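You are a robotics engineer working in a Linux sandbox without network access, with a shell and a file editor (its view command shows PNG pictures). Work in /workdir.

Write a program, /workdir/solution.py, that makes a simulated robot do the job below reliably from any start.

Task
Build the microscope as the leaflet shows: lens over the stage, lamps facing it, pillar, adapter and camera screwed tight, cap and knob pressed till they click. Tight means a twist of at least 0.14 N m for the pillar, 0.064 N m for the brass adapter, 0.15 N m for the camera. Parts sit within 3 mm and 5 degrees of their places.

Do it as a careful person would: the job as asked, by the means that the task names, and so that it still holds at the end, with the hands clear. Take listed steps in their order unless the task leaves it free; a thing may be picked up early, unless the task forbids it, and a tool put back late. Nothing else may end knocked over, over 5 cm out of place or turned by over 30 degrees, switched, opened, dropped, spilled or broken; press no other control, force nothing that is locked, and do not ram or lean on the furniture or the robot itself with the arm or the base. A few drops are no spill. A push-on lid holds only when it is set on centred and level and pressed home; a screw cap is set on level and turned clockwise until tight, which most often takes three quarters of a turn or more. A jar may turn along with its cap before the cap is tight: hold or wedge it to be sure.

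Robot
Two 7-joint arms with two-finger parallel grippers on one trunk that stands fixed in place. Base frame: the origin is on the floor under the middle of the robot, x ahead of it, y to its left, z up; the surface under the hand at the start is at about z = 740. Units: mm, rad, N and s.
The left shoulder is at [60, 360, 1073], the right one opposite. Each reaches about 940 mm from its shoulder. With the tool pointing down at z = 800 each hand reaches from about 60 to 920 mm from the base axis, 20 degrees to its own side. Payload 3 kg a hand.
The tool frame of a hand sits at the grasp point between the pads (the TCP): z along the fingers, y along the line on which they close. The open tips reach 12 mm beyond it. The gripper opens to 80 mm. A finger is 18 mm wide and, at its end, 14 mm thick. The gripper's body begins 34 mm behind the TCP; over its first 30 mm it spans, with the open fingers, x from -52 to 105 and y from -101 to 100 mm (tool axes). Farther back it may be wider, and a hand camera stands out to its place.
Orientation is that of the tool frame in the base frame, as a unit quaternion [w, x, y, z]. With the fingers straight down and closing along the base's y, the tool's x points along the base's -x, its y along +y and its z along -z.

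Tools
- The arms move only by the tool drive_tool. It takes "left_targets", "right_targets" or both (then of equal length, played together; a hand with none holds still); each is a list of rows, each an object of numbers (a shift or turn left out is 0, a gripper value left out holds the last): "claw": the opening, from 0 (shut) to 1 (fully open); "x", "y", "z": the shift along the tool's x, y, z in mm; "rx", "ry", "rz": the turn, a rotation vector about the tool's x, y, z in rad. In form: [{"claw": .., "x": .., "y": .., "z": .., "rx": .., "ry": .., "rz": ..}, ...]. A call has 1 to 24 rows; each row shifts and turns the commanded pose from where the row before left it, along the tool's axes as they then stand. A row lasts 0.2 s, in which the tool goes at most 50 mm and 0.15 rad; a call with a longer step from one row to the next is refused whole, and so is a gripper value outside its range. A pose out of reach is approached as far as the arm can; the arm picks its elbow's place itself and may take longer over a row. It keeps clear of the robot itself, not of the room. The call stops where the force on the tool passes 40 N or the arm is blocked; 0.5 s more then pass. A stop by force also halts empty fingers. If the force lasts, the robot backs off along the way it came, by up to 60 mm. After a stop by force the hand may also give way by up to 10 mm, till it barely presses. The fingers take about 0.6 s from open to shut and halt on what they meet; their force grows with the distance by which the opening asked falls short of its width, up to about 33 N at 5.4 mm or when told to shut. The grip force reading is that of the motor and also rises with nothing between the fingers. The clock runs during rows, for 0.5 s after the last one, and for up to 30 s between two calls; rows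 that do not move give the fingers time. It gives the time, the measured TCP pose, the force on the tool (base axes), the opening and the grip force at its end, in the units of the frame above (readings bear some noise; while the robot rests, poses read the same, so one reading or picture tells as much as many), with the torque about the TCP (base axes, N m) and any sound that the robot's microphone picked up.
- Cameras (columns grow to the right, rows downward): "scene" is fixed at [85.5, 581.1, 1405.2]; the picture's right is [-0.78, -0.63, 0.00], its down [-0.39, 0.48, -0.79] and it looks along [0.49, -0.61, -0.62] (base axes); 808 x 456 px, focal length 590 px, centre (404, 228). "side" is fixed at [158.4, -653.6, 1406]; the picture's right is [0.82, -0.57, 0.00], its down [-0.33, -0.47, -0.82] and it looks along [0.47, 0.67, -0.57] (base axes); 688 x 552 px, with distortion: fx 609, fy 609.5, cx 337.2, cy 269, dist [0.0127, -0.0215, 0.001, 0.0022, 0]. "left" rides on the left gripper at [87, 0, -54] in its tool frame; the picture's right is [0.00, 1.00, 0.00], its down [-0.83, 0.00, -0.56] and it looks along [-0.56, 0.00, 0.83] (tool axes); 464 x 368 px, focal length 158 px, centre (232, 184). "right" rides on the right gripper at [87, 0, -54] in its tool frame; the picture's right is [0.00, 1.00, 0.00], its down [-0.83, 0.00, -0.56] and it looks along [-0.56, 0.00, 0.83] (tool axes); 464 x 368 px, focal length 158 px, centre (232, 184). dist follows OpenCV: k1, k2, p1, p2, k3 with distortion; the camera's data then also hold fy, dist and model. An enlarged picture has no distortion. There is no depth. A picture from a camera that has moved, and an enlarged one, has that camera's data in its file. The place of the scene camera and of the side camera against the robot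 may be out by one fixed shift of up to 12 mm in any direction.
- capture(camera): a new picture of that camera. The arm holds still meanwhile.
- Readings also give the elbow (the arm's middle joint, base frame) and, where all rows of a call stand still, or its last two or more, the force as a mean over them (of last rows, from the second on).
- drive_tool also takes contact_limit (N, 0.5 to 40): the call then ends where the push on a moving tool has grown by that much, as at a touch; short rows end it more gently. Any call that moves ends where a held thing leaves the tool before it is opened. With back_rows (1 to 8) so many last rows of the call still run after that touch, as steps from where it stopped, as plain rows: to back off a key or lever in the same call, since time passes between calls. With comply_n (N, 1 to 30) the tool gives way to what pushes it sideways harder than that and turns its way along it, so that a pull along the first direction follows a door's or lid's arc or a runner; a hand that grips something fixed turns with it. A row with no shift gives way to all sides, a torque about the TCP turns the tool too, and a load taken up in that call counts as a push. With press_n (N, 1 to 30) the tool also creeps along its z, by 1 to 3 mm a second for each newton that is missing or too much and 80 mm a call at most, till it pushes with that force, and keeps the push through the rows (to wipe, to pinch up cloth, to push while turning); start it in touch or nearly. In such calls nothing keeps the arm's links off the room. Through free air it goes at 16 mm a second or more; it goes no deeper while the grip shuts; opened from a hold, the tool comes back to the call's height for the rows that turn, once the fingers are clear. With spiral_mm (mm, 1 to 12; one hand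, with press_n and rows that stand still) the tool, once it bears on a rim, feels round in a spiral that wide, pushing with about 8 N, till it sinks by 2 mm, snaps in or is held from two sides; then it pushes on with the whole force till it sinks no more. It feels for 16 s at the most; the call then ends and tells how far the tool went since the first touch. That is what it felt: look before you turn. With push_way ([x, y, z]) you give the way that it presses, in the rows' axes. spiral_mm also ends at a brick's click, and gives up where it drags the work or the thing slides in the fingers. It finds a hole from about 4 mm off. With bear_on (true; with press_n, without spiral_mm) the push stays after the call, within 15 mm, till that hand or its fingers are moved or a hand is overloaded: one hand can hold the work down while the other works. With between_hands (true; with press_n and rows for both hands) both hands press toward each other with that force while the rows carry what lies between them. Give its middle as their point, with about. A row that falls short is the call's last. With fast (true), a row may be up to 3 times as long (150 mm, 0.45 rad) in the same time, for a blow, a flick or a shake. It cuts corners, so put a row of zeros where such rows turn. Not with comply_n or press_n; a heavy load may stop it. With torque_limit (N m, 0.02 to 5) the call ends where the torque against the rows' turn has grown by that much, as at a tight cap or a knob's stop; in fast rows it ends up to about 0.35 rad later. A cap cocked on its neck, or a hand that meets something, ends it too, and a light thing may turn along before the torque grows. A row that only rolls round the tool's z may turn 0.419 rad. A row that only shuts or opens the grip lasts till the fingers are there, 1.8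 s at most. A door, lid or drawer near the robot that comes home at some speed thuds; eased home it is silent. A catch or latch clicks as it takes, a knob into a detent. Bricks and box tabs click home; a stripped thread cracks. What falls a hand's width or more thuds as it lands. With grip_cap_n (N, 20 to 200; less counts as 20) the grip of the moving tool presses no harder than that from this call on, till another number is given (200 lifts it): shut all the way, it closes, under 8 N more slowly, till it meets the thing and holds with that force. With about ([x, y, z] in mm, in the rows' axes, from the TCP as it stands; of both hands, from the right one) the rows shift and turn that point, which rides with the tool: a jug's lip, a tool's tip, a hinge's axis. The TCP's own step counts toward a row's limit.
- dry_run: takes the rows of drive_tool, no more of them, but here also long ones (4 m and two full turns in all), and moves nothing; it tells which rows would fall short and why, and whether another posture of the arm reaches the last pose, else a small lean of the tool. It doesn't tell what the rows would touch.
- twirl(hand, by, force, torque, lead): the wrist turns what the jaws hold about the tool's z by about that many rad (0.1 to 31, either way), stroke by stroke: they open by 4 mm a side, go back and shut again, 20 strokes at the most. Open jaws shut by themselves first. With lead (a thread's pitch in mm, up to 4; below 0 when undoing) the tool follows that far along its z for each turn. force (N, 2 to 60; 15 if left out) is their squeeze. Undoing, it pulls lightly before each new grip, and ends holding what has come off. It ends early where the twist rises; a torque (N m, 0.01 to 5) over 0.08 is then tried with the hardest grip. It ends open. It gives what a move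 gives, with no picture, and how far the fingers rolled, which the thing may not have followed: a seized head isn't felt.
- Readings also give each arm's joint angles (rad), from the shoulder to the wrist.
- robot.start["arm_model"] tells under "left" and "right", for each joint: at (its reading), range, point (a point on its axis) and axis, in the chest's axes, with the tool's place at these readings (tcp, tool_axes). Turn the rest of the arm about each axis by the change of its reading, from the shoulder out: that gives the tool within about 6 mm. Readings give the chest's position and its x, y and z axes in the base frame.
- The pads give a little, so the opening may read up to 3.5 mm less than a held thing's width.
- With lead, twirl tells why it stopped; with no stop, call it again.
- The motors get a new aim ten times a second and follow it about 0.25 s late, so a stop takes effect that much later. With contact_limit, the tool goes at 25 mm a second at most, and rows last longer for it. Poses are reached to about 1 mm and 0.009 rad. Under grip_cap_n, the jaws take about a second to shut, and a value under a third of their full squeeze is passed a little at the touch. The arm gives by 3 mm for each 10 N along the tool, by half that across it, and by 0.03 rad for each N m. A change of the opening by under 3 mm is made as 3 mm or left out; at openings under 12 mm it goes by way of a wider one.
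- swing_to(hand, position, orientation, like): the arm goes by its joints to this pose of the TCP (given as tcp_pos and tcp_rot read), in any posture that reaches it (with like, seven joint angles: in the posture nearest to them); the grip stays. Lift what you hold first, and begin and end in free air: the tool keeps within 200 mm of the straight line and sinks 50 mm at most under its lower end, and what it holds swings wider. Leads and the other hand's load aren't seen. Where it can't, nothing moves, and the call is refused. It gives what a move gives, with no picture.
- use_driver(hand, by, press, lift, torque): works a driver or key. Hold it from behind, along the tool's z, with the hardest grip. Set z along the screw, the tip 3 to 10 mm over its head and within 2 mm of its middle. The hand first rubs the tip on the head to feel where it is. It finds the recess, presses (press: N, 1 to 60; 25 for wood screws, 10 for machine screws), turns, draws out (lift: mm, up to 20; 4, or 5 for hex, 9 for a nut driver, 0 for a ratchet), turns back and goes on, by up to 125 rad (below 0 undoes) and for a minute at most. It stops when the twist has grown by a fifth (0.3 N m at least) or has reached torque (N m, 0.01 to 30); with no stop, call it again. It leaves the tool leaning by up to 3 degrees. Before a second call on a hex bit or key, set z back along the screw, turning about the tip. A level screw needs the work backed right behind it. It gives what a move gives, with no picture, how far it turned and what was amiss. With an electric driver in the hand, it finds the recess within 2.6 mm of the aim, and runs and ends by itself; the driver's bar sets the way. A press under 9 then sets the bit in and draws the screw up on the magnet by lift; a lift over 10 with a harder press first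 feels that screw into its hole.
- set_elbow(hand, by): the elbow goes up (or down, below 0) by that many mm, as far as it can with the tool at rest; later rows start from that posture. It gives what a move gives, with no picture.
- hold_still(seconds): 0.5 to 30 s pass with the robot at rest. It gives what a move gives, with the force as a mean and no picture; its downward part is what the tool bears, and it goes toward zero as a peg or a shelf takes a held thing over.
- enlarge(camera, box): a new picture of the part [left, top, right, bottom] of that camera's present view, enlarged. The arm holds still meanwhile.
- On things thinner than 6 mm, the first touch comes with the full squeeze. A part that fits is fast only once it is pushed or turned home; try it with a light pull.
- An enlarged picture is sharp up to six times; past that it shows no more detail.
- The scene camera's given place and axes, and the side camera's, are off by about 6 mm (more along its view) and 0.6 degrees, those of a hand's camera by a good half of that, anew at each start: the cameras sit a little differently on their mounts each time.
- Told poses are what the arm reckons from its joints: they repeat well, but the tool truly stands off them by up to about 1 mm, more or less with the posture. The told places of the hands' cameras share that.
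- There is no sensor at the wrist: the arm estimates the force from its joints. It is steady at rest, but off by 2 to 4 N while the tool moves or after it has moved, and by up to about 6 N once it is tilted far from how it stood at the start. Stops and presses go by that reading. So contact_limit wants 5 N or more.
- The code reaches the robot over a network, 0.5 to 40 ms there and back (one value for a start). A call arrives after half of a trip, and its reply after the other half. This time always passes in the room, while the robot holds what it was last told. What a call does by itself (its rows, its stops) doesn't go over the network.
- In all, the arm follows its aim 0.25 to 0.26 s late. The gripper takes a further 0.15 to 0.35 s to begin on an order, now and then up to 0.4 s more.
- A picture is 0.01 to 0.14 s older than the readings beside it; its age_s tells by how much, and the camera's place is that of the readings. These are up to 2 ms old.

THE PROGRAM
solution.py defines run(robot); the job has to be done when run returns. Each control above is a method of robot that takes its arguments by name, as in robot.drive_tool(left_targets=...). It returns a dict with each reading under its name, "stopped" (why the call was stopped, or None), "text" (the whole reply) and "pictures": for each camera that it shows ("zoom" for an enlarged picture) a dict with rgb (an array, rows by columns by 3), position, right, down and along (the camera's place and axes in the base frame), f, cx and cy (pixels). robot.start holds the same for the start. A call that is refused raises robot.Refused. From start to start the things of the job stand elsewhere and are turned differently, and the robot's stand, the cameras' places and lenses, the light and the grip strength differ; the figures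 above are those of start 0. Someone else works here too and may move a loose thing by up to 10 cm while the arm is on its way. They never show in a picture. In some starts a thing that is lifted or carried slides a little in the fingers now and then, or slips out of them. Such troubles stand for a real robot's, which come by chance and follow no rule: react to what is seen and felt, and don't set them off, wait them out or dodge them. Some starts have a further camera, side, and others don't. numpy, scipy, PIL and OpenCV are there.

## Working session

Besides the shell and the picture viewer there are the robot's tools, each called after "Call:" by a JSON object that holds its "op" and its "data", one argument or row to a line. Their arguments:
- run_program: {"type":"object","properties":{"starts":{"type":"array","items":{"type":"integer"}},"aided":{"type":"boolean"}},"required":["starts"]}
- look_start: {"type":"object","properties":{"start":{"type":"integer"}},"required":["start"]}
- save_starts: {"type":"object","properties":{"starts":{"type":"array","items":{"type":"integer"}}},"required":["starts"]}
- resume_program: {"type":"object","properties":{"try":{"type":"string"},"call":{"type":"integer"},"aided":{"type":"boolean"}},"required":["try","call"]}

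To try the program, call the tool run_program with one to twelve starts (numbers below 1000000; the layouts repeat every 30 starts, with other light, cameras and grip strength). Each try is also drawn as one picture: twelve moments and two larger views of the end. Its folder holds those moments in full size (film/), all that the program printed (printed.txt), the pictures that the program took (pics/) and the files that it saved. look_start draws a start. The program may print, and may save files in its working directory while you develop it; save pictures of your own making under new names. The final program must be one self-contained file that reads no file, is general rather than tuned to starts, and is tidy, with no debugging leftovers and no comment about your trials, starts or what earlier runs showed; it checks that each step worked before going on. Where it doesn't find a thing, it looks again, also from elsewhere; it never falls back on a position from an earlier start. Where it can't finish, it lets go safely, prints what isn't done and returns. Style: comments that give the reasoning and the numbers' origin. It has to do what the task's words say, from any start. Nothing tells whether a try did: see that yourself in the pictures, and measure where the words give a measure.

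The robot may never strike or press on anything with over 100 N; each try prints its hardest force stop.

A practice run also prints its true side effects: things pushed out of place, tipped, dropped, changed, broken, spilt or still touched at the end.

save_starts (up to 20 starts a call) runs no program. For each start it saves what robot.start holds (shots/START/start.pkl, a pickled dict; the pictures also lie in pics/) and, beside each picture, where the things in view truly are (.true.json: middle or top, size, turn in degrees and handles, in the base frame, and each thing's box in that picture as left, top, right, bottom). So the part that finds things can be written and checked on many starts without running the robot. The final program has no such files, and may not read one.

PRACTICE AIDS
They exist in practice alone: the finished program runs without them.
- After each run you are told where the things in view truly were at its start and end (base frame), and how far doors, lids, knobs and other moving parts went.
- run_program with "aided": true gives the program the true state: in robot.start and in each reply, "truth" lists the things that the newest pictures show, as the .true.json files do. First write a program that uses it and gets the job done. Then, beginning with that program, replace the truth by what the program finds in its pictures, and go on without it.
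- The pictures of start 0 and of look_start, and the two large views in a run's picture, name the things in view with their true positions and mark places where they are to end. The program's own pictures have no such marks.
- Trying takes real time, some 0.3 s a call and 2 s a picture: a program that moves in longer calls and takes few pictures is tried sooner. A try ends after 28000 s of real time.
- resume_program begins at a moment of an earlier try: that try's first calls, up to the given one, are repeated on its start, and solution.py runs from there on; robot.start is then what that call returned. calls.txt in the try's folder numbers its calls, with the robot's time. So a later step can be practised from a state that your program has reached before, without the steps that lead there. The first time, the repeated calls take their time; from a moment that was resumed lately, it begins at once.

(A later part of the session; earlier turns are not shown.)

```bash
cd /workdir && cat src/e_arm.py src/f_hand.py
```

```text
# ----------------------------------------------------------------------------
# Arm kinematics, for many postures at once, from the robot's own arm model.
# ----------------------------------------------------------------------------

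REST_POSTURE = np.array([0.15, 0.25, 0.1, 1.95, 0.0, 1.0, 0.0])  # elbow up, as the robot stands at the start
EASE = np.array([0.5, 0.3, 1.0, 0.1, 0.3, 0.3, 0.0])  # how much each joint is wanted near that posture
JOINT_MARGIN = 0.1  # kept from the joints' ends, where the robot starts to fall short of its rows
STRETCHED = 0.65    # elbow angle under which the arm is nearly straight and stops following


class Arm:
    def __init__(self, model, chest):
        self.at, self.limits = np.array(model["at"]), np.array(model["range"])
        self.points = apply(chest, model["point"])
        self.axes = unit(model["axis"]) @ chest[:3, :3].T
        self.tool = chest @ pose(model["tcp"], Rotation.from_matrix(np.transpose(model["tool_axes"])).as_matrix())
        self.cross = np.array([np.cross(np.eye(3), axis) for axis in self.axes])
        self.low, self.high = self.limits[:, 0] + JOINT_MARGIN, self.limits[:, 1] - JOINT_MARGIN
        self.low[3] = STRETCHED

    def forward(self, q):
        """For rows of joint angles: the tool's poses, and each joint's point and axis."""
        rotation, shift = np.tile(np.eye(3), (len(q), 1, 1)), np.zeros((len(q), 3))
        points, axes = np.zeros((2, len(q), 7, 3))
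        for i, k in enumerate(self.cross):
            points[:, i], axes[:, i] = rotation @ self.points[i] + shift, rotation @ self.axes[i]
            a = (q[:, i] - self.at[i])[:, None, None]
            rotation = rotation @ (np.eye(3) + np.sin(a) * k + (1 - np.cos(a)) * (k @ k))
            shift = points[:, i] - rotation @ self.points[i]
        tools = np.tile(np.eye(4), (len(q), 1, 1))
        tools[:, :3, :3], tools[:, :3, 3] = rotation @ self.tool[:3, :3], rotation @ self.tool[:3, 3] + shift
        return tools, points, axes

    def _step(self, q, goals, pull):
        """One least-squares step toward the goals (in metres and rad), and the error before it."""
        tools, points, axes = self.forward(q)
        jacobian = np.concatenate([np.cross(axes, tools[:, None, :3, 3] - points) / 400, axes], 2)
        error = np.hstack([(goals[:, :3, 3] - tools[:, :3, 3]) / 400,
                           turn_vector(goals[:, :3, :3] @ tools[:, :3, :3].transpose(0, 2, 1))])
        wanted = error - np.einsum("nij,ni->nj", jacobian, pull)
        gram = jacobian.transpose(0, 2, 1) @ jacobian + 1e-3 * np.eye(6)
        step = pull + (jacobian @ np.linalg.solve(gram, wanted[..., None]))[..., 0]
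        return step / np.maximum(1, np.abs(step).max(1, keepdims=True) / 0.5), np.linalg.norm(error, axis=1)

    def solve(self, goals):
        """For each goal a list of postures that reach it, the most relaxed first."""
        if not len(goals):
            return []
        rolls = (0.0, 1.3, -1.3)  # of the forearm: tools that point sideways need it turned
        goals = np.repeat(np.asarray(goals), len(rolls), 0)
        q = np.tile(REST_POSTURE, (len(goals), 1))
        q[:, 4] = np.tile(rolls, len(goals) // len(rolls))
        tools, _, axes = self.forward(q)
        swung = np.cross(tools[:, :3, 0], goals[:, :3, 0]) + np.cross(tools[:, :3, 1], goals[:, :3, 1])
        kept = (tools[:, :3, :2] * goals[:, :3, :2]).sum((1, 2))
        q[:, 6] += np.arctan2((swung * axes[:, 6]).sum(1), kept)
        for i in range(26):
            pull = (REST_POSTURE - q) * EASE * (0.25 if i < 20 else 0)
            step, error = self._step(q, goals, pull)
            q += step
            q[:, :6] = np.clip(q[:, :6], self.low[:6], self.high[:6])
        q[:, 6] = (q[:, 6] - self.low[6]) % (2 * math.pi) + self.low[6]
        good = (error < 2e-3) & (q[:, 6] < self.high[6])
        out = []
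        for rows, fits in zip(q.reshape(-1, len(rolls), 7), good.reshape(-1, len(rolls))):
            rows = sorted(rows[fits], key=self.strain)
            out.append([r for i, r in enumerate(rows) if all(np.abs(r - o).max() > 0.2 for o in rows[:i])])
        return out

    def strain(self, q):
        """Grows with the distance from the rest posture and toward the joints' ends."""
        room = np.minimum(q - self.low, self.high - q)
        return float(0.1 * (EASE * (q - REST_POSTURE) ** 2).sum() + (np.maximum(0.35 - room, 0) / 0.35).sum())

    def follow(self, q, goals):
        """The postures in which the robot passes the poses by rows (it moves its joints least), or None."""
        out = []
        for goal in goals:
            for _ in range(12):
                step, error = self._step(q[None], goal[None], np.zeros((1, 7)))
                if error[0] < 1e-3:
                    break
                q = np.clip(q + step[0], self.low - JOINT_MARGIN / 2, self.high + JOINT_MARGIN / 2)
            else:
                return None
            out.append(q)
        return np.array(out)

    def links(self, q):
        """Balls that cover the arm from the middle of the upper arm to the wrist: centres for each row, and radii."""
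        _, points, _ = self.forward(q)
        shoulder, elbow, wrist, flange = points[:, 0], points[:, 3], points[:, 4], points[:, 6]
        centres = ([shoulder + s * (elbow - shoulder) for s in (0.5, 0.75)]
                   + [elbow + s * (wrist - elbow) for s in (0, 0.2, 0.4, 0.6, 0.8, 1)] + [flange])
        return np.stack(centres, 1), np.array([80, 80, 85, 80, 80, 85, 90, 85, 65.0])
# ----------------------------------------------------------------------------
# Moving the arms. The robot keeps clear of itself only, so each move is checked
# here against all that is known to stand in the room.
# ----------------------------------------------------------------------------

FREE_AIR = 25.0  # room kept around a swinging hand, whose path is known only roughly
HORIZON = 60.0   # room beyond this is not told apart
ROW_SHIFT, ROW_TURN, ROWS = 40.0, 0.14, 24  # just under what drive_tool takes
PARKING = {"left": (400, 500, 1150), "right": (400, -500, 1150)}  # out of the other hand's way and view
# The robot's platform with its mast and the two arms' bases.
TRUNK = Model([Box((-200, 190), (-520, 520), (0, 745), BLACK), Cylinder(90, 740, 1800, BLACK, frame=pose((-50, 0, 0)))]
              + [Cylinder(190, 740, 1000, LIGHT, frame=pose((60, y, 0))) for y in (360, -360)])


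class Trouble(Exception):
    """Something went wrong that a new look and a new try may mend."""


class Bump(Trouble):
    """The robot ended a move because the force on the tool passed its limit."""


class Rig:
    """The robot, its newest readings, and the things in the room."""

    def __init__(self, robot):
        self.robot, self.reading = robot, dict(robot.start)
        self.random = np.random.default_rng(0)
        self.clicks = 0
        self.things = [Thing("trunk", TRUNK, np.eye(4))]
        self.hands = left, right = Hand(self, "left"), Hand(self, "right")
        left.other, right.other = right, left

    def call(self, control, **arguments):
        try:
            reply = getattr(self.robot, control)(**arguments)
        except self.robot.Refused as reason:
            raise Trouble(f"{control} was refused: {reason}") from None
        self.reading.update(reply)
        self.clicks += bool(re.search(r"heard:.*(snap|click)", reply["text"]))
        for hand in self.hands:
            if hand.held:
                hand.held.pose = hand.pose @ hand.hold
        return reply

    def rest(self, seconds=0.6):
        """The arms settle within about a second of a move's last row."""
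        self.call("hold_still", seconds=seconds)

    def known(self, but=()):
        return [thing for thing in self.things if thing.pose is not None and not thing.astray and thing not in but]


def room_left(points, wanted, tools, things):
    """For each tool pose, the least gap between the things and points that ride with the tool."""
    tools = np.asarray(tools)
    middle = (points.min(0) + points.max(0)) / 2
    reach = np.linalg.norm(points - middle, axis=1).max() + HORIZON
    middles = tools[:, :3, :3] @ middle + tools[:, :3, 3]
    room = np.full(len(tools), HORIZON)
    for thing in things:
        near = (thing.distance(middles, 0) < reach) & (room > -10)
        if near.any():
            placed = points @ tools[near, :3, :3].transpose(0, 2, 1) + tools[near, None, :3, 3]
            room[near] = np.minimum(room[near], (thing.distance(placed, HORIZON) - wanted).min(1))
    return room


class Hand:
    """One arm with its gripper, its camera, and what it holds."""

    def __init__(self, rig, side):
        self.rig, self.side, self.sign, self.other = rig, side, 1 if side == "left" else -1, None
        chest = pose(rig.reading["chest position"], np.transpose(rig.reading["chest axes"]))
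        self.arm = Arm(rig.reading["arm_model"][side], chest)
        self.aim = self.pose              # the commanded pose, from which rows start
        self.wide = rig.reading["pictures"][side]                # the camera's data, not enlarged
        self.lens = inverse(self.pose) @ camera_pose(self.wide)  # its told pose in the tool frame
        self.mount = np.eye(4)            # its true pose in the told one
        self.cast = np.array([0, 0, 5.1])  # its colour cast and exposure, as MATERIALS counts them
        self.held = self.hold = None      # the thing in the fingers, and its pose in the tool frame
        self.dock = None                  # where and how it was taken

    def read(self, name):
        return np.array(self.rig.reading[f"{self.side}_{name}"], float)

    @property
    def pose(self):
        return pose(self.read("tcp_pos"), Rotation.from_quat(np.roll(self.read("tcp_rot"), -1)).as_matrix())

    @property
    def posture(self):
        return self.read("joint angles")

    @property
    def width(self):
        return float(self.read("width"))

    # ---- Room

    def body(self, tool=None, posture=None, opening=None):
        """The hand and the arm as things, as they stand or as they would."""
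        _, points, _ = self.arm.forward((self.posture if posture is None else posture)[None])
        joints, links = points[0, [0, 3, 4, 6]], []
        for a, b, radius in zip(joints, joints[1:], (80, 80, 60)):
            links.append(Cylinder(2 * radius, -0.7 * radius, np.linalg.norm(b - a) + 0.7 * radius, LIGHT,
                                  frame=pose(a, shortest_turn(Z, b - a))))
        shape = hand_shape(round(self.width if opening is None else opening))[0]
        return [Thing("hand", shape, self.pose if tool is None else tool), Thing("arm", Model(links), np.eye(4))]

    def obstacles(self):
        return self.rig.known(but=[self.held]) + self.other.body()

    def room(self, tools, things, opening=None, load=None):
        """The room left at each pose for the hand, and for a load given as (model, pose in the tool frame)."""
        _, points, wanted = hand_shape(round(self.width if opening is None else opening))
        room = room_left(points, wanted, tools, things)
        if load:
            room = np.minimum(room, room_left(apply(load[1], load[0].shell), 0.0, tools, things))
        return room

    def arm_room(self, postures, things):
        centres, radii = self.arm.links(np.asarray(postures))
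        return np.min([(thing.distance(centres, 150) - radii).min(1) for thing in things], axis=0)

    @property
    def load(self):
        return (self.held.model, self.hold) if self.held else None

    def way_out(self, tool, posture, way, things, opening=None, load=None):
        """The straight path from a pose into free air as (poses, postures), or None if it gets tighter on the way."""
        distances = np.r_[0:20:4, 20:330:12]
        path = np.array([shifted(tool, unit(way) * d) for d in distances])
        room = self.room(path, things, opening, load)
        free = np.flatnonzero(room >= FREE_AIR + 3)
        if not len(free) or room[:free[0] + 1].min() < min(room[0] - 0.7, 1.5):
            return None
        path = path[:free[0] + 1]
        postures = self.arm.follow(posture, path)
        if postures is None:
            return None
        arm_room = self.arm_room(postures, things)
        return (path, postures) if arm_room.min() > min(arm_room[0] - 3, 0) else None

    # ---- Moves

    def _order(self, control, aim, **arguments):
        """Send a move and keep track of where the robot aims. Raises on the stops that nobody asked for."""
        reply = self.rig.call(control, **arguments)
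        stop = reply["stopped"] or ""
        self.aim = self.pose if stop else aim
        if self.held and ("left the tool" in stop or self.width < 0.5 * self.dock.grip.width):
            raise self.lose()
        if "passed its limit" in stop or "blocked" in stop:
            raise Bump(f"the {self.side} hand ran into something")
        gap, twist = pose_gap(self.pose, self.aim)
        if "out of reach" in reply["text"] and (gap > 4 or twist > 0.05) or gap > 20:
            self.aim = self.pose
            raise Trouble(f"the {self.side} hand fell {gap:.0f} mm short of its aim")
        return stop

    def lose(self):
        part, self.held = self.held, None
        part.astray = True
        return Trouble(f"the {part.name} slipped out of the {self.side} hand")

    def drive(self, rows, aim, **options):
        return self._order("drive_tool", aim, **{f"{self.side}_targets": rows}, **options)

    def follow(self, path, **options):
        """Pass through poses that lie a row apart. Gives the reason if a limit ended the move."""
        for first in range(0, len(path), ROWS):
            poses = [self.aim, *path[first:first + ROWS]]
            steps = [inverse(a) @ b for a, b in zip(poses, poses[1:])]
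            rows = [dict(zip(("x", "y", "z", "rx", "ry", "rz"), np.r_[s[:3, 3], turn_vector(s[:3, :3])].round(5).tolist()))
                    for s in steps]
            stop = self.drive(rows, poses[-1], **options)
            if stop:
                return stop
        return ""

    def move(self, goal, step=ROW_SHIFT, linger=0, **options):
        """Go straight to a pose, and stay there for some rows."""
        start = self.aim
        shift, spin = goal[:3, 3] - start[:3, 3], turn_vector(start[:3, :3].T @ goal[:3, :3])
        count = max(1, math.ceil(np.linalg.norm(shift) / step), math.ceil(np.linalg.norm(spin) / ROW_TURN))

        def between(share):
            return pose(start[:3, 3] + share * shift, start[:3, :3] @ turn(share * spin))

        stop = self.follow([between(min(1, (i + 1) / count)) for i in range(count + linger)], **options)
        if "row's line" in stop:  # after a touch the robot aims at the nearest point of its way
            self.aim = between((self.aim[:3, 3] - start[:3, 3]) @ shift / max(shift @ shift, 1e-6))
        return stop

    def grip(self, *openings):
        """Pass through openings. A knock of the fingers only halts them, and they would go on with the next move."""
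        rows = [{"claw": min(1.0, opening / FULL_OPENING)} for opening in openings]
        for _ in range(2):
            with contextlib.suppress(Bump):
                return self.drive(rows, self.aim)
            rows = rows[-1:]
        self.drive([{"claw": min(1.0, (self.width + 8) / FULL_OPENING)}], self.aim)
        raise Trouble(f"the {self.side} hand's fingers are blocked")

    def shut_on(self, width):
        """Shut in the least steps that the gripper makes, so that the first finger to touch doesn't knock the part."""
        self.grip(*[width + step for step in (6, 3, 0, -3) if width + step < self.width - 2], 0)

    def release(self, opening):
        """What is left of the arm's spring kicks the part, so it is kept caged between the pads for a moment."""
        width, self.held = self.width, None
        self.grip(width - 3, width, width + 3)
        self.rig.rest()
        self.grip(max(opening, width + 6))

    def swing(self, tool, posture):
        quaternion = np.roll(Rotation.from_matrix(tool[:3, :3]).as_quat(), 1)
        self._order("swing_to", tool, hand=self.side, position=tool[:3, 3].tolist(), orientation=quaternion.tolist(),
                    like=posture.tolist())

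    def back_off(self, first=Z):
        """Leave a tight place in a straight line, the given way if that is clear."""
        things, back = self.obstacles(), -self.aim[:3, 2]
        for way in (first, Z, back, Z + back, Z - X, -X, Z + Y, Z - Y, Y, -Y):
            found = np.linalg.norm(way) > 0.1 and self.way_out(self.aim, self.posture, way, things, load=self.load)
            if found:
                if len(found[0]) > 1:
                    self.move(found[0][-1], step=25)
                return
        self.move(shifted(self.aim, unit(first) * 60), step=10, contact_limit=10)

    def _leg(self, a, b, things, slack):
        """The way between two postures with all joints in step, as (poses, postures, room); None if it isn't clear."""
        postures = np.linspace(a, b, 3 + int(np.abs(b - a).max() / 0.05))
        tools = self.arm.forward(postures)[0]
        if self.arm_room(postures, things).min() < slack[1]:
            return None
        room = self.room(tools, things, load=self.load)
        return (tools, postures, room) if room.min() >= slack[0] else None

    def _route(self, goal):
        """Clear legs to a posture, by A* over raised copies of both ends and random postures near them."""
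        things, ends = self.obstacles(), np.array([self.posture, goal])
        tools = self.arm.forward(ends)[0]
        slack = (min(FREE_AIR - 5, self.room(tools, things, load=self.load).min() - 2),
                 min(10, self.arm_room(ends, things).min() - 5))
        stops = list(ends) + [self.parked()[1]]
        for tool, posture in zip(tools, ends):
            for way in (Z, Z - X):
                raised = self.arm.follow(posture, [shifted(tool, way * d) for d in (50, 110, 190)])
                stops += [] if raised is None else list(raised)
        for extra in (0, 40):
            blend = self.rig.random.uniform(size=(extra, 1))
            noise = self.rig.random.normal(size=(extra, 7)) * 0.35 - 0.25 * np.eye(7)[1]
            stops += list(np.clip(blend * ends[0] + (1 - blend) * ends[1] + noise, self.arm.low, self.arm.high))
            queue, reached = [(0.0, 0.0, 0, 0)], {}
            while queue and 1 not in reached:
                _, cost, stop, before = heapq.heappop(queue)
                leg = stop not in reached and (stop == 0 or self._leg(stops[before], stops[stop], things, slack))
                if leg:
                    reached[stop] = reached[before] + [leg] if stop else []
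                    for i, posture in enumerate(stops):
                        so_far = cost + np.linalg.norm(posture - stops[stop]) + 0.2
                        heapq.heappush(queue, (so_far + np.linalg.norm(goal - posture), so_far, i, stop))
            if 1 in reached:
                return reached[1]
        raise Trouble(f"no clear way for the {self.side} arm")

    def travel(self, tool, posture):
        """Go through free air to a pose, in swings so short that a straight path would be clear as well."""
        self.back_off()
        swings = []
        for tools, postures, room in self._route(posture):
            places, first = tools[:, :3, 3], 0
            while first < len(places) - 1:
                last = len(places) - 1
                while last > first + 1:
                    chord = np.linspace(places[first], places[last], last - first + 1)
                    bulge = np.linalg.norm(places[first:last + 1] - chord, axis=1)
                    if (bulge < 0.7 * room[first:last + 1]).all():
                        break
                    last -= 1
                swings.append((tools[last], postures[last]))
                first = last
        for stop in swings[:-1] + [(tool, posture)]:
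            self.swing(*stop)

    @functools.lru_cache(maxsize=None)
    def parked(self):
        tool = pose(PARKING[self.side], tool_axes(0))
        return tool, self.arm.solve([tool])[0][0]

    def park(self):
        if pose_gap(self.pose, self.parked()[0])[0] > 20:
            self.travel(*self.parked())
```

```bash
cd /workdir && cat src/g_look.py src/h_bench.py src/i_scout.py
```

```text
# ----------------------------------------------------------------------------
# Looking. Only the hand cameras are used: they get close, and what is measured
# with a hand's own camera shares that arm's errors, which then cancel.
# ----------------------------------------------------------------------------

LOOK_DISTANCES = (165, 210, 270, 340, 420)
SHARPEST_ZOOM = 6


def snap(hand, points, border):
    """A picture from where the hand stands, enlarged to the points and a border (mm) around them."""
    wide = hand.wide
    local = apply(inverse(hand.pose @ hand.lens @ hand.mount), points)
    depth = np.maximum(local[:, 2:], 20.0)
    pixels, pad = wide["f"] * local[:, :2] / depth + [wide["cx"], wide["cy"]], wide["f"] * border / depth
    size = np.array(wide["rgb"].shape[1::-1], float)
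    low, high = np.clip((pixels - pad).min(0), 0, size), np.clip((pixels + pad).max(0), 0, size)
    span = size * max(((high - low) / size).max(), 1 / SHARPEST_ZOOM)
    corner = np.clip((low + high - span) / 2, 0, size - span)
    reply = hand.rig.call("enlarge", camera=hand.side, box=[round(v) for v in np.r_[corner, corner + span]])
    return View(reply["pictures"]["zoom"], hand)


def aimed(hand, target, yaw, tilt, distance):
    """The tool pose from which the camera looks straight at the target."""
    axes = tool_axes(yaw, tilt)
    return pose(target - axes @ apply(hand.lens, Z * distance), axes)


def take_stand(hand, tools, costs, subject=None):
    """Go to the cheapest of the poses that is in free air and in reach, counting what it hides of the subject.
    Gives whether there was one."""
    things = hand.obstacles()
    order = np.argsort(costs)
    best = (math.inf, None, None)
    for batch in np.array_split(order, math.ceil(len(order) / 12)):
        if costs[batch[0]] > best[0]:
            break
        batch = batch[hand.room(tools[batch], things, load=hand.load) >= FREE_AIR + 3]
        for i, postures in zip(batch, hand.arm.solve(tools[batch])):
            for posture in postures[:1]:
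                cost = costs[i] + hand.arm.strain(posture) + 0.15 * np.abs(posture - hand.posture).max()
                if subject:
                    cost += 4 * hidden_share(subject, apply(tools[i], EYE), things)
                if cost < best[0] and hand.arm_room([posture], things)[0] > 15:
                    best = (cost, tools[i], posture)
    if best[1] is None:
        return False
    hand.travel(*best[1:])
    hand.rig.rest()
    return True


def hidden_share(subject, eye, things):
    points, normals, areas, _ = subject.model.samples
    points, normals = apply(subject.pose, points), normals @ subject.pose[:3, :3].T
    weights = areas * np.maximum((normals * unit(eye - points)).sum(1), 0)
    return weights @ hidden(points, eye, [thing for thing in things if thing is not subject]) / weights.sum()


def look_from(hand, target, yaw, tilt, distance):
    """Stand for a look at a point, as near as can be to the given direction and distance."""
    options = np.array(list(itertools.product((0, -0.2, 0.2, -0.4, 0.4, -0.7, 0.7), (0, -0.15, 0.15, -0.3),
                                              (0, 30, 60, 100, 150))))
    tools = np.array([aimed(hand, target, *(option + [yaw, tilt, distance])) for option in options])
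    return take_stand(hand, tools, np.abs(options) @ [4, 8, 0.015])


def close_up(hand, thing, earlier=(), border=18.0):
    """A near picture of a thing, from another side than the earlier views."""
    middle = thing.middle
    options = np.array(list(itertools.product(np.arange(-180, 180, 15) * DEG, (0, 0.3, -0.25), LOOK_DISTANCES)))
    options = options[options[:, 2] > 1.9 * thing.model.radius]
    tools = np.array([aimed(hand, middle, *option) for option in options])
    costs = options[:, 2] / 120 + 0.8 * np.abs(options[:, 1] - 0.1)
    for view in earlier:
        costs += 2.5 * np.maximum(np.cos(options[:, 0] - heading(middle - view.pose[:3, 3])), 0)
    if not take_stand(hand, tools, costs, thing):
        raise Trouble(f"the {hand.side} hand has no place to look at the {thing.name} from")
    return snap(hand, apply(thing.pose, thing.model.shell), border)
# ----------------------------------------------------------------------------
# Finding things on the bench
# ----------------------------------------------------------------------------

TABLE_HEIGHT = 740.0  # roughly, from the task; the foot's measured pose takes over once it is found
PART_AREA = ((-185, -390), (285, 400))  # where parts can lie, in the foot's frame
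LEAFLET_AREA = ((180, -170), (360, 170))
SURE = 0.5  # share of its edges that a thing meets when it is truly there: right fits meet 0.6 to 1, wrong places 0.3
FAINT = 0.2  # merit under which a part counts as not seen
KIT = [("camera", CAMERA), ("cap", CAP), ("adapter", ADAPTER), ("focus arm", FOCUS_ARM), ("pillar", PILLAR),
       ("disc", DISC), ("lens", LENS), ("sleeve", SLEEVE), ("lamp", LAMP), ("lamp", LAMP), ("knob", KNOB)]


@functools.lru_cache(maxsize=None)
def resting_attitudes(model):
    """On each of its six sides or leaning, as over the board's edge; every 20 degrees."""
    found, leaning = [], [X - 2 * Z, 2 * X - Z] if model.round or len(model.alike) > 1 else []
    for down, yaw in itertools.product([-Z, Z, X, -X, Y, -Y] + leaning, range(0, 360, 20)):
        attitude = turn(Z * yaw * DEG) @ shortest_turn(down, -Z)
        if all(model.twist(attitude, other) > 0.15 for other in found):
            found.append(attitude)
    return found


def square(middle, reach):
    return middle[:2] + reach * np.array([[-1, -1], [1, 1]])


class Bench:
    """The foot with all that is fixed around it, the leaflet, and the parts."""

    def __init__(self, rig):
        self.rig = rig
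        self.foot, self.board, self.table = Thing("foot", FOOT), Thing("board", WORK_BOARD), Thing("table", TABLE)
        self.leaflet = Thing("leaflet", LEAFLET, margin=2.0)
        self.parts = [Thing(name, model) for name, model in KIT]
        self.fixed = [self.foot, self.board, self.table, self.leaflet]  # and the parts, once they are built in
        self.unseen = Thing("unseen room", None)
        rig.things += self.fixed + self.parts + [self.unseen]

    def scenery(self, but=()):
        return [thing for thing in self.rig.known(but) if thing in self.fixed + self.parts]

    def refit(self, thing, views):
        """Measure a thing that is in place anew: it may have been pushed, and each posture sees it a little off.
        The foot takes along all that is built on it."""
        before = thing.pose
        spread = {FOOT: (2, 2, 0.6, 5e-4, 5e-4, 0.007), PILLAR: (1, 1, 0.6, 0.002, 0.002, 1e-4)}.get(
            thing.model, (2, 2, 0.8, 0.007, 0.007, 0.03))
        if fit_edges(thing, views, self.scenery(), spread, (3, 2, *FINE))[0] < SURE:
            guesses = [before] + [shifted(before, way * reach) for way in circle(8) for reach in (6, 13)]
            if self.best_fit(thing, guesses, views, spread) < SURE:
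                thing.pose = before
        if thing is self.foot:
            for part in self.built():
                part.pose = thing.pose @ inverse(before) @ part.pose

    def built(self):
        return [part for part in self.parts if part in self.fixed]

    def area(self, box):
        """A box in the board's frame as one in the base frame."""
        corners = apply(self.board.pose, [(x, y, 0) for x, _ in box for _, y in box])
        return np.array([corners.min(0), corners.max(0)])[:, :2]

    def floor(self, points):
        """The height of the table, the board, the pedestal or the foot under each point. Nothing rests on the
        leaflet, whose pictures of the parts would be taken for them, so there the floor is far down."""
        points = points[..., :2] @ np.eye(2, 3) + self.board.pose[2, 3] * Z
        local = apply(inverse(self.board.pose), points)
        height = np.full(local.shape[:-1], TABLE_TOP)
        for solid, top in zip(WORK_BOARD.solids[:2] + FOOT.solids[:1], (BOARD_TOP, BOARD_TOP + 8, 0)):
            local[..., 2] = top - 1
            height[solid.distance(apply(solid.back, local)) < 0] = top
        local = apply(inverse(self.leaflet.pose), points)
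        height[(local[..., 0] > -3) & (np.abs(local[..., 1]) < LEAFLET.high[1] + 10)] = -TABLE_HEIGHT
        return height + self.board.pose[2, 3]

    def find_level(self, model, views, box, height, yaws, step):
        """Where a large thing may stand level at a known height, the best pose first."""
        evidence = Evidence(views, [])
        guesses = sweep(evidence, model, [turn(Z * yaw) for yaw in yaws], box,
                        lambda points: np.full(points.shape[:-1], height), step, 6)
        found = [climb(evidence.judge(model, guess), guess, model.middle, (step, step, 0, 0, 0, 0.05), self.rig.random)
                 for guess in guesses]
        return [at for _, at in sorted(found, key=lambda entry: -entry[0])]

    def find_leaflet(self, views):
        """The leaflet only matters as an obstacle."""
        height = self.board.pose[2, 3] + TABLE_TOP - 1
        guesses = self.find_level(LEAFLET_ON_MAT, views, self.area(LEAFLET_AREA), height, np.arange(-24, 25, 3) * DEG, 8)
        if self.best_fit(self.leaflet, guesses, views, (10, 10, 0.3, 0.0005, 0.0005, 0.04), scale=2.2) < SURE:
            raise Trouble("the leaflet was not found")

    def best_fit(self, thing, guesses, views, spread, scale=1.0, merit=lambda at: 0.0):
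        """Fit the thing by its edges from each guess and keep the best; gives the share of its edges that met.
        As edges hold on to whatever lies nearest, the best fits are shaken and fitted again."""
        model, others = thing.model, self.scenery(but=[thing])
        for reaches, keep, shakes in (((5, 3, 1.8), 5, 3), ((4, 2.5, 1.5), 2, 5), ((4, 2.5, 1.5), 3, 0), (FINE, 1, 0)):
            fits = []
            for thing.pose in guesses:
                fits.append((*fit_edges(thing, views, others, spread, scale * np.array(reaches)), thing.pose))
            usual = np.median([count for _, count, _ in fits]) + 1
            # An edge that is met speaks for a pose as much as one that is missed speaks against it.
            fits.sort(key=lambda fit: (0.5 - fit[0]) * fit[1] / usual - merit(fit[2]))
            best = []
            for _, _, at in fits:
                if len(best) < keep and not any(model.alike_poses(at, other) for other in best):
                    best.append(at)
            guesses = best + [model.changed(at, 0.8 * likely_changes(spread) @ self.rig.random.normal(size=6))
                              for at in best * shakes]
        thing.pose = guesses[0]
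        return fits[0][0]

    def candidates(self, part, views, box, count):
        """Where the part may lie within a box, by its colours: (merit, pose), the best first."""
        model, evidence, found = part.model, Evidence(views, self.scenery(but=[part])), []

        def merit(poses):
            points = model.samples[0][::2] @ poses[:, :3, :3].transpose(0, 2, 1) + poses[:, None, :3, 3]
            gap = (points[..., 2] - self.floor(points)).min(1)
            return judge(poses) - 0.015 * np.maximum(gap - 2, 0) - 0.03 * np.maximum(-gap - 1, 0)

        step, swivel = float(np.clip(model.radius / 7, 4, 8)), min(0.25, 9 / model.radius)
        for guess in sweep(evidence, model, resting_attitudes(model), box, self.floor, step, count):
            judge = evidence.judge(model, guess)
            found.append(climb(merit, guess, model.middle, [4] * 3 + [swivel] * 3, self.rig.random))
        return sorted(found, key=lambda entry: -entry[0])

    def assign(self, parts, views, box):
        """Find the parts in views from afar. A small part's shape fits into a larger one's outline, so whichever
        explains the most goes first, and those that wanted the same place look again."""
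        def best(part):
            others, fits = self.scenery(but=[part]), []
            evidence, guesses = Evidence(views, others), [at for _, at in self.candidates(part, views, box, 8)]
            if part.model is PILLAR:  # standing, it mirrors the board and has no colour to be found by
                guesses.append(self.board.pose @ pose(PILLAR_PEG))
            for part.pose in guesses + part.likely:
                showing = [view for view in views if view.inside(view.project(part.middle)[0])] or views[:1]
                share, _ = fit_edges(part, showing, others, (4, 4, 3, 0.15, 0.15, 0.15), (5, 3, 2, 1.5))
                sunk = -self.leaflet.distance(apply(part.pose, part.model.shell), 0).min()
                fits.append((evidence.merit(part.model, part.pose) + share - 0.5 - (sunk > 6), part.pose))
            part.pose = None
            return max(fits, key=lambda fit: fit[0])

        for part in parts:
            part.pose = None
        waiting = {part: best(part) for part in parts}
        while waiting:
            part = max(waiting, key=lambda p: waiting[p][0] * p.model.radius)
            merit, at = waiting.pop(part)
            if merit > FAINT:
                part.pose, part.margin, part.astray = at, 3.0, False
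                for other, (_, wanted) in waiting.items():
                    if part.distance(apply(wanted, other.model.shell), 5).min() < 2:
                        waiting[other] = best(other)

    def pinpoint(self, part, views):
        """Find the part within 25 mm of where it is believed to be. Gives the share of its edges that met.

        Colours hardly tell which way up a stubby part is, so every attitude that they allow is tried."""
        model, evidence = part.model, Evidence(views, self.scenery(but=[part]))
        found = self.candidates(part, views, square(part.middle, 25), 6)
        guesses = [model.changed(at, np.r_[0, 0, 0, flip * at[:3, 0]])
                   for at in [part.pose] + [at for _, at in found[:3]] for flip in (0, math.pi)]
        top, middle = found[0][0], apply(found[0][1], model.middle)
        tumbled = [pose(middle - a @ model.middle, a) for a in resting_attitudes(model)]
        guesses += [at for at in tumbled if evidence.merit(model, at) > top - (0.5 if at[2, 2] > 0.99 else 0.3)]
        return self.best_fit(part, guesses, views, np.repeat([4, min(0.25, 7 / model.radius)], 3),
                             merit=lambda at: 0.5 * evidence.merit(model, at) + 0.04 * at[2, 2])
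# ----------------------------------------------------------------------------
# Where to look
# ----------------------------------------------------------------------------

WORKSPACE = ((400, -250), (800, 300))  # where a foot could stand for both arms to work on it
# Room that may hold something before it has been looked at: parts as high as the pillar, and the leaflet behind them.
UNSEEN_TABLE = Model([Box((250, 700), (-1000, 1000), (600, 935), MAT), Box((700, 1200), (-1000, 1000), (600, 1015), MAT)])
UNSEEN_BENCH = Model([Box((-200, 215), (-1000, 1000), (-100, 165), MAT),
                      Box((0, 100), (-330, 330), (0, 300), MAT, frame=pose((185, 0, TABLE_TOP), turn(Y * 27 * DEG)))])


def explore(bench, attempt):
    """The first look round: the foot, the cameras' mounts, the leaflet, the parts. Each attempt looks from elsewhere."""
    rig, foot = bench.rig, bench.foot
    for thing in bench.fixed:
        thing.pose = None
    bench.unseen.model, bench.unseen.pose = UNSEEN_TABLE, np.eye(4)
    views = []
    for hand in rig.hands:
        hand.other.park()
        look_from(hand, np.array([580, hand.sign * (60 + 90 * attempt), TABLE_HEIGHT]), -0.5 * hand.sign, 0, 520)
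        views.append(View(rig.call("capture", camera=hand.side)["pictures"][hand.side], hand))
    at = bench.find_level(FOOT_ON_BOARD, views, WORKSPACE, TABLE_HEIGHT, np.arange(-30, 31, 6) * DEG, 14)[0]
    foot.pose = bench.board.pose = bench.table.pose = bench.unseen.pose = at
    bench.unseen.model = UNSEEN_BENCH

    # The foot seen from all round is the gauge for the cameras, which sit up to 8 mm off their told places.
    gauge, views = [], []
    for hand in rig.hands[::-1]:
        hand.other.park()
        for yaw, tilt, distance in ((40, 0, 340), (0, 25, 400), (0, -30, 320), (-45, 10, 340), (-95, 0, 340)):
            if not look_from(hand, foot.middle, hand.sign * (yaw + 7 * attempt) * DEG, tilt * DEG, distance):
                continue
            gauge.append(snap(hand, apply(at, FOOT.shell), 25))
            if tilt > 20:  # this one also sees the leaflet
                views.append(snap(hand, apply(at, [(x, y, z) for x, z in ((200, -24), (380, 240)) for y in (-310, 310)]), 0))
        views += scan(bench, hand)
    share, _ = fit_edges(foot, gauge, [], (10, 10, 10, 0.01, 0.01, 0.1), (20, 14, 10, 7, 5, 3, 2, 1.5, 1.2, 1), True)
    if share < SURE:
        raise Trouble("the foot was not found")
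    bench.board.pose = bench.table.pose = foot.pose
    bench.find_leaflet(views)
    bench.assign(bench.parts, views, bench.area(PART_AREA))
    bench.unseen.pose = None


def scan(bench, hand):
    """Views of the hand's half of the bench: four cells, each from two sides."""
    cells = [apply(bench.board.pose, (x, hand.sign * y, -10)) for x, y in ((-70, 90), (-70, 270), (145, 270), (145, 90))]
    return look_over(hand, [(cell, -45) for cell in cells] + [(cell, 25) for cell in cells[::-1]], 105)


def look_over(hand, sights, reach):
    """Steep views of squares of the bench, given as (middle, yaw). The yaw is varied a little, so that no two
    searches see the same."""
    return [snap(hand, middle + reach * np.array([X + Y, X - Y, Y - X, -X - Y]), 0) for middle, yaw in sights
            if look_from(hand, middle, hand.sign * (yaw + hand.rig.random.uniform(-8, 8)) * DEG, -8 * DEG, 340)]


def nearer_hands(rig, point):
    return sorted(rig.hands, key=lambda hand: -hand.sign * point[1])


def search(bench, part, everywhere):
    """Look for a part around where it was last, or for all the loose parts all over the bench."""
    if everywhere or part.pose is None:
        views = []
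        for hand in bench.rig.hands:
            hand.other.park()
            views += scan(bench, hand)
        bench.assign([p for p in bench.parts if p not in bench.fixed], views, bench.area(PART_AREA))
    else:
        middle, hand = np.append(part.middle[:2], bench.floor(part.middle)), nearer_hands(bench.rig, part.middle)[0]
        hand.other.park()
        if views := look_over(hand, [(middle, yaw) for yaw in (-70, 0, 60)], 150):
            bench.assign([part], views, square(middle, 150))


def close_ups(hand, thing, border=18.0, also=None):
    """Near pictures from two sides. Pictures of a second thing from the same places share their errors."""
    hand.other.park()
    views, others = [], []
    for _ in range(2):
        views.append(close_up(hand, thing, views, border))
        if also:
            others.append(snap(hand, apply(also.pose, also.model.shell), 15))
    return (views, others) if also else views


def locate(bench, part):
    """Measure a part's pose from near by. Where it isn't, search for it, farther each time."""
    for searches in range(4):
        if part.pose is not None and not part.astray:
            believed = part.pose
            if bench.pinpoint(part, close_ups(nearer_hands(bench.rig, part.middle)[0], part)) > SURE:
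                part.margin = 1.0
                return
            part.pose, part.astray = believed, True
        if searches < 3:
            search(bench, part, everywhere=searches > 0)
    raise Trouble(f"the {part.name} was not found")
```

```bash
cd /workdir && cat src/j_grips.py src/k_handle.py
```

```text
# ----------------------------------------------------------------------------
# Grips, and the ways to and from them
# ----------------------------------------------------------------------------

# Where each part can be taken: a point between the pads, the width there, the yaws of the closing line, and the tilts
# with which it can be built in from there. Most parts go in from straight above, so that they can be pressed and
# turned. A lamp only drops in and may be held aslant; the sleeve is held from the side, as the pillar passes through.
ASLANT = range(-75, 76, 15)
BITES = {
    DISC: [((0, 0, 8), 58, [0], [0])],
    KNOB: [((0, 0, 11), 21.7, [0], [0])],
    PILLAR: [((0, 0, 151), 25, [0], [0]), ((0, 0, 95), 25, [0], [])],
    SLEEVE: [((0, 0, 60), 36, [0], [-90, -75, 75, 90]), ((0, 0, 25), 36, [0], [])],
    FOCUS_ARM: [((-PILLAR_X, 0, 8), 56, [0, 180], [0]), ((0, 0, 20), 42, [0, 180], [])],
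    CAP: [((0, 0, 10), 30, [0], [0])],
    LENS: [((0, 0, 63), 50, [0], [0]), ((0, 0, 40), 39.8, [0], []), ((0, 0, 22), 39.8, [0], [])],
    ADAPTER: [((0, 0, 19), 34, [0], [0]), ((0, 0, 6), 34, [0], [])],
    CAMERA: [((0, 0, 32), 44, [0], [0]), ((0, 0, 19), 44, [0], [])],
    LAMP: [((0, 0, 50), 17.5, [0, 180], ASLANT), ((0, 0, 23), 17.5, [0, 90, 180, 270], ASLANT)]}
LENGTHWISE = {LAMP: 61}  # end to end, for when it lies with its side against something
LEAST_ROOM = 0.8  # between the open fingers and anything else; they have to reach to a millimetre from the ground
STEEPEST = 80 * DEG  # beyond this lean of the tool the wrist meets the table


class Grip:
    """A way to hold a part: the tool's pose in the part's frame."""

    def __init__(self, tool, width, tilt=0, cost=0.0, builds=False):
        self.tool, self.width, self.tilt, self.cost, self.builds = tool, width, tilt, cost, builds


@functools.lru_cache(maxsize=None)
def grips(model):
    """Each bite with the tool tilted every 15 degrees about the closing line, and drawn back by up to 10 mm."""
    found, bites = [], [(pose(point), *rest) for point, *rest in BITES[model]]
    if model in LENGTHWISE:
        bites.append((pose(LENGTHWISE[model] / 2 * Z, ACROSS), LENGTHWISE[model], [0, 180], []))
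    for frame, width, yaws, building in bites:
        _, hand, wanted = hand_shape(round(width + 2))
        for yaw, tilt, back in itertools.product(yaws, range(-165, 181, 15), (0, 2.5, 5, 7.5, 10)):
            tool = frame @ pose(rotation=tool_axes(yaw * DEG, tilt * DEG)) @ pose(-back * Z)
            if (model.distance(apply(tool, hand)) - wanted).min() > 0:
                found.append(Grip(tool, width, tilt, 0.04 * abs(back - 4), tilt in building))
    return found


def twins(model, at):
    """The poses that can't be told from this one; a round part's first has its y level, for fingers to close along."""
    spins = [0.0]
    if model.round:
        spins = heading(at[2]) * (abs(at[2, 2]) < 0.99) + np.arange(0, 360, 15) * DEG
    return [at @ pose(model.middle, turn(Z * spin) @ same) @ pose(-model.middle) for same in model.alike for spin in spins]


class Dock:
    """A hand at a part. Its straight ways, with open fingers and with the part, end at a (pose, posture) in free air."""

    def __init__(self, hand, at, grip, opening, posture, empty, loaded, cost):
        self.hand, self.at, self.grip, self.opening, self.posture, self.cost = hand, at, grip, opening, posture, cost
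        self.empty, self.loaded = [way and (way[0][-1], way[1][-1]) for way in (empty, loaded)]


def find_dock(hand, part, at, grip, lift=True, also=()):
    """The dock for a part at a pose, or None if there is no room or no reach. The other hand is taken to be away."""
    tool, things = at @ grip.tool, hand.rig.known(but=[part]) + list(also)
    for spare in (14, 8):
        opening = min(grip.width + spare, FULL_OPENING)
        room, higher = hand.room([tool, shifted(tool, 8 * Z)], things, opening)
        if room >= LEAST_ROOM:
            break
    if room < LEAST_ROOM or hand.room([tool], things, grip.width)[0] < LEAST_ROOM:
        return None
    with_part = things + [Thing(part.name, part.model, at)]
    up = at[:3, 2] if at[2, 2] > math.cos(5 * DEG) else Z  # a seat may lean a little
    for posture in hand.arm.solve([tool])[0]:
        if hand.arm_room([posture], things)[0] < 0:
            continue
        empty = (hand.way_out(tool, posture, -tool[:3, 2], with_part, opening)
                 or hand.way_out(tool, posture, Z, with_part, opening))
        loaded = empty and lift and hand.way_out(tool, posture, up, things, grip.width, (part.model, inverse(grip.tool)))
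        if empty and (loaded or not lift):
            # The ground is always near, so the room to the sides is judged a little higher up.
            cost = hand.arm.strain(posture) + 0.25 * max(0, 9 - higher) + 0.1 * (14 - spare)
            return Dock(hand, at, grip, opening, posture, empty, loaded, cost)
    return None


def docks(hand, part, options, wanted=lambda grip: True, lift=True, steepest=STEEPEST):
    """The docks for options (pose, grip, cost), the best first; each is worked out only when its turn may have come."""
    queue = []
    for i, (at, grip, cost) in enumerate(options):
        axes = at[:3, :3] @ grip.tool[:3, :3]
        if -axes[2, 2] > math.cos(steepest):
            queue.append((cost + grip.cost + 0.8 * math.acos(min(1, -axes[2, 2])) + 0.2 * (1 - axes[1, 1]), i, None))
    heapq.heapify(queue)
    while queue:
        cost, i, dock = heapq.heappop(queue)
        if dock:
            yield dock
        elif wanted(options[i][1]):
            dock = find_dock(hand, part, *options[i][:2], lift)
            if dock:
                heapq.heappush(queue, (cost + max(0, dock.cost - 0.15), i, dock))


def pick_ups(hand, part, at, wanted=lambda grip: True, **limits):
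    options = [(twin, grip, 0) for twin in twins(part.model, at) for grip in grips(part.model)]
    return docks(hand, part, options, wanted, **limits)
# ----------------------------------------------------------------------------
# Taking, putting down and handing over
# ----------------------------------------------------------------------------

TOUCH = 8.0  # N; the force reading is off by up to 4 N while the arm moves


def glance(bench, hand, part, shift, twist):
    """Measure anew, from where the hand stands, a part that may be off by that much. Gives whether it was there."""
    hand.rig.rest()
    view, before = snap(hand, apply(part.pose, part.model.shell), 20), part.pose
    share, _ = fit_edges(part, [view], bench.scenery(), np.repeat([shift, twist], 3), (2 * shift + 1, 2, *FINE))
    if share < 0.8 * SURE:
        part.pose = before
    return share >= 0.8 * SURE


def approach(bench, part, dock):
    """Bring the fingers to the part, after a last look: it may have been moved while the arm was on its way."""
    hand = dock.hand
    hand.back_off()
    hand.grip(dock.opening)
    hand.travel(*dock.empty)
    if not glance(bench, hand, part, 1.2, min(0.02, 0.6 / part.model.radius)):
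        raise Trouble(f"the {part.name} is not where it was")
    if hand.other.held is part:
        hand.other.hold = inverse(hand.other.pose) @ part.pose
    tool = part.pose @ dock.grip.tool
    hand.move(shifted(dock.empty[0], (tool - dock.at @ dock.grip.tool)[:3, 3]))
    hand.move(tool, contact_limit=TOUCH)
    if pose_gap(hand.pose, tool)[0] > 3:
        raise Trouble(f"the fingers met something on their way to the {part.name}")


def take(bench, part, dock):
    hand, giver = dock.hand, dock.hand.other
    part.pose = dock.at
    if giver.held is part:
        giver.hold = inverse(giver.pose) @ part.pose
    approach(bench, part, dock)
    # The closing pads draw the part to their middle.
    hold = inverse(hand.pose) @ part.pose
    hold[1, 3] -= apply(hold, dock.grip.tool[:3, 3])[1]
    hand.shut_on(dock.grip.width)
    if not -4.5 < hand.width - dock.grip.width < 2:  # the pads give by up to 3.5 mm
        hand.grip(dock.opening)
        raise Trouble(f"the fingers closed on something other than the {part.name}")
    hand.held, hand.hold, hand.dock, giver.held = part, hold, dock, None


def lift(hand):
    hand.move(shifted(hand.aim, 10 * Z), step=5)
    hand.move(shifted(hand.aim, (hand.dock.loaded[0][2, 3] - hand.aim[2, 3]) * Z), step=25)


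def check_hold(bench, hand):
    """Measure how the part lies in the fingers. Gives whether it has slid so far that the grip is another one.

    Between the pads it is freest to slide along them and to pivot about the closing line."""
    part, tool, dock = hand.held, hand.pose, hand.dock
    model, expected = part.model, part.pose
    lever = part.middle - tool[:3, 3]
    shifts = [np.r_[axis * size, 0, 0, 0] for axis, size in zip(tool[:3, :3].T, (2, 1, 2))]
    turns = [np.r_[np.cross(axis, lever), axis] * size for axis, size in zip(tool[:3, :3].T, (0.02, 0.05, 0.02))]
    spread = np.transpose(shifts + turns)
    hand.rig.rest()
    share, _ = fit_edges(part, [snap(hand, apply(expected, model.shell), 20)], bench.scenery(), spread, (4, 2.5, *FINE))
    if share < SURE + 0.2:
        guesses = [tool @ pose(slide, turn(Y * angle * DEG)) @ hand.hold
                   for angle in range(-72, 73, 8) for slide in (0 * Z, 7 * Z, 7 * X, -7 * X)]
        views = [snap(hand, apply(expected, model.shell), 20 + 0.5 * model.radius)]
        share = bench.best_fit(part, [part.pose] + guesses, views, spread)
    if share < (0.8 if model.alike_poses(part.pose, expected, 3, 0.06) else 1.05) * SURE:
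        part.pose = expected
        raise Trouble(f"it doesn't show how the {part.name} lies in the fingers")
    hand.hold = inverse(tool) @ part.pose
    if model.alike_poses(hand.hold, inverse(dock.grip.tool), 3.5, 0.06):
        return False
    builds = dock.grip.builds and model.twist(hand.hold[:3, :3], dock.grip.tool[:3, :3].T) < 15 * DEG
    dock.grip = Grip(inverse(hand.hold), dock.grip.width, builds=builds)
    return True


def carry(hand, options):
    """Bring the held part over the best of the options for a dock."""
    hand.other.park()
    dock = next(docks(hand, hand.held, options), None)
    if not dock:
        raise Trouble(f"there is no way to put the {hand.held.name} in its place")
    hand.dock = dock
    hand.travel(*dock.loaded)
    return dock


def let_go(hand):
    hand.move(hand.pose, linger=1)  # aiming at where it stands eases the arm
    hand.release(hand.dock.opening)
    hand.back_off(-hand.aim[:3, 2])


def put_down(hand, spots):
    """Rest the held part at one of the (pose, cost), feeling for the ground."""
    dock = carry(hand, [(at, hand.dock.grip, cost) for at, cost in spots])
    tool = dock.at @ inverse(hand.hold)
    if not hand.move(shifted(tool, 8 * Z), step=5, contact_limit=TOUCH):
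        hand.move(shifted(tool, -3 * Z), step=2, contact_limit=0.75 * TOUCH)
    let_go(hand)


def free_spots(bench, part, down=-Z):
    """Poses with that side down on the bare board and a finger's room all round, near and roomy ones first."""
    model, things, found = part.model, bench.rig.known(but=[part]), []
    attitude, rim = shortest_turn(down, -Z), circle(16)
    shell = (model.shell - model.middle) @ attitude.T
    radius, base = np.linalg.norm(shell[:, :2], axis=1).max(), attitude @ model.middle + shell[:, 2].min() * Z
    for x, y in itertools.product(np.arange(-110, 141, 25), np.arange(-275, 276, 25)):
        middle = apply(bench.board.pose, (x, y, BOARD_TOP))
        if np.abs(bench.floor(middle + rim * (radius + 5)) - middle[2]).max() < 1:
            probes = [np.vstack([middle + rim * r + 7 * Z for r in np.linspace(0, radius + room, 6)]) for room in (12, 40)]
            clear = [min(thing.distance(probe, 10).min() for thing in things) > 6 for probe in probes]
            if clear[0]:
                # Beside the pillar and the leaflet there is no room for the hand.
                cost = np.linalg.norm(middle - part.middle) + 120 * (not clear[1]) + 100 * (x > 60 and abs(y) < 180)
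                found.append((cost, pose(middle - base, attitude)))
    return [at for _, at in sorted(found, key=lambda entry: entry[0])]


def spun(model, at, cost=0.0):
    """The pose turned about the upright through the part's middle, every 30 degrees, as spots to put it down at."""
    return [(model.changed(at, np.r_[np.zeros(5), yaw * DEG]), cost) for yaw in range(0, 360, 30)]


def lay_aside(bench, hand):
    """Put the held part down in a free place: upright if it stands, else on a side, else as it hangs in the fingers."""
    part, spots = hand.held, []
    sides = [Y, -Y, -X] if part.model is LAMP else [-Z] if part.model is FOCUS_ARM else [-Z, X, -X]
    hand.back_off()
    for rank, down in enumerate(sides + [-part.pose[2, :3]]):
        for i, at in enumerate(free_spots(bench, part, down)[:12]):
            spots += spun(part.model, at, 1.5 * min(rank, 1) + 3 * (rank == len(sides)) + 0.05 * i)
    put_down(hand, spots)


def find_drag(bench, part):
    """A dock for the fingertips on top of a part that lies too close to others to be gripped, and the shortest level
    shift after which it could be. As dragging is rough, the shift goes a little farther."""
    model, at, things = part.model, part.pose, bench.rig.known(but=[part])
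    shell = apply(at, model.shell)
    offs = np.linalg.norm((shell - part.middle)[:, :2], axis=1)
    top = np.append(part.middle[:2], shell[offs < offs.min() + 12, 2].max() + TIP + 3)
    presses = [(at, Grip(inverse(at) @ pose(top, tool_axes(yaw * DEG)), 0), 0) for yaw in range(-90, 91, 30)]
    for length, way, hand in itertools.product((8, 20, 40, 65, 100), circle(12), nearer_hands(bench.rig, top)):
        shift = way * (length + 15)
        path = np.array([shifted(at, share * shift) for share in np.linspace(0, 1, 12)])
        room = room_left(model.shell + 3 * at[2, :3], 0.0, path, things)  # lifted, so that the ground doesn't count
        x, y, _ = apply(inverse(bench.table.pose), top + shift)
        on_table = min(x - TABLE.low[0], TABLE.high[1] - y) > model.radius
        if room.min() < min(room[0], 1.5) - 0.5 or not on_table:
            continue
        if next(pick_ups(hand, part, shifted(at, way * length), steepest=20 * DEG), None):
            for dock in docks(hand, part, presses, lift=False):
                tools = path @ dock.grip.tool
                postures = hand.arm.follow(dock.posture, tools)
                if postures is not None and min(hand.room(tools, things, 0).min(), hand.arm_room(postures, things).min()) > 1:
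                    return dock, shift
    return None


def drag(bench, part, dock, shift):
    """The pads grip better than the board does, so a part that they press on slides along with them."""
    hand, dock.opening = dock.hand, 0
    hand.other.park()
    approach(bench, part, dock)
    hand.move(shifted(hand.aim, -8 * Z), step=2, contact_limit=0.75 * TOUCH)
    hand.move(shifted(hand.aim, shift), step=5, press_n=TOUCH)
    hand.aim, part.pose = hand.pose, shifted(part.pose, shift)
    hand.back_off()
    hand.grip(FULL_OPENING)


def fits_beside(grip, other):
    """Whether two hands can hold a part with these grips, and open."""
    shapes = [hand_shape(round(g.width + 10)) for g in (grip, other)]
    between = inverse(grip.tool) @ other.tool
    return all((model.distance(apply(t, points)) - wanted).min() > 3
               for (model, _, _), (_, points, wanted), t in zip(shapes, shapes[::-1], (between, inverse(between))))


def find_meeting(bench, giver, part, grip, other):
    """Docks for both hands at a part in the air. The tools form a V, low over the board in case the part falls."""
    taker, things = giver.other, bench.rig.known(but=[part])
    across = unit(grip.tool[:3, 2] - other.tool[:3, 2])
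    down = unit(grip.tool[:3, 2] + other.tool[:3, 2] - 0.01 * np.cross(across, np.cross(across, grip.tool[:3, 0])))
    level = (np.column_stack([giver.sign * X, -giver.sign * Y, -Z]) @ np.array([np.cross(across, down), across, down]))
    options = np.array(list(itertools.product((-70, 10), (-200, -100, 0, 100), (130, 190, 250, 310),
                                              (0, -0.3, 0.3), (0, -0.5, -1.0, 0.4), (0, -0.4, 0.4))))
    places = apply(bench.board.pose, options[:, :3])
    costs = options[:, 2] / 150 + np.abs(places[:, 1]) / 200 + np.abs(options[:, 3:]).sum(1) * 0.6
    order = np.argsort(costs)[:500]
    rotations = Rotation.from_rotvec(options[order, 3:]).as_matrix() @ level
    ats = np.array([pose(place - rotation @ part.model.middle, rotation) for place, rotation in zip(places[order], rotations)])
    found = []
    for batch in np.array_split(np.arange(len(ats)), 5):
        for hand, g in ((taker, other), (giver, grip)):
            batch = batch[hand.room(ats[batch] @ g.tool, things, g.width + 14, (part.model, inverse(g.tool))) >= FREE_AIR + 3]
            postures = dict(zip(batch, hand.arm.solve(ats[batch] @ g.tool)))
            batch = batch[[bool(postures[i]) for i in batch]]
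        for i in batch:
            at = ats[i]
            taking = find_dock(taker, part, at, other, False, giver.body(at @ grip.tool, postures[i][0], grip.width))
            giving = taking and find_dock(giver, part, at, grip, False,
                                          taker.body(at @ other.tool, taking.posture, other.width))
            if giving:
                strain = giver.arm.strain(giving.posture) + taker.arm.strain(taking.posture)
                found.append((costs[order[i]] + strain, giving, taking))
            if len(found) == 6:
                break
        if found:
            return min(found, key=lambda entry: entry[0])[1:]
    return None


def hand_over(bench, giving, taking):
    giver, part = giving.hand, giving.hand.held
    giver.travel(giving.at @ giving.grip.tool, giving.posture)
    if check_hold(bench, giver):
        raise Trouble(f"the {part.name} has slid in the fingers")
    giver.move(giving.at @ inverse(giver.hold))
    take(bench, part, taking)
    giver.release(giving.opening)
    giver.move(shifted(giver.aim, (giving.empty[0] - giving.at @ giving.grip.tool)[:3, 3]), step=20)
    giver.park()
```

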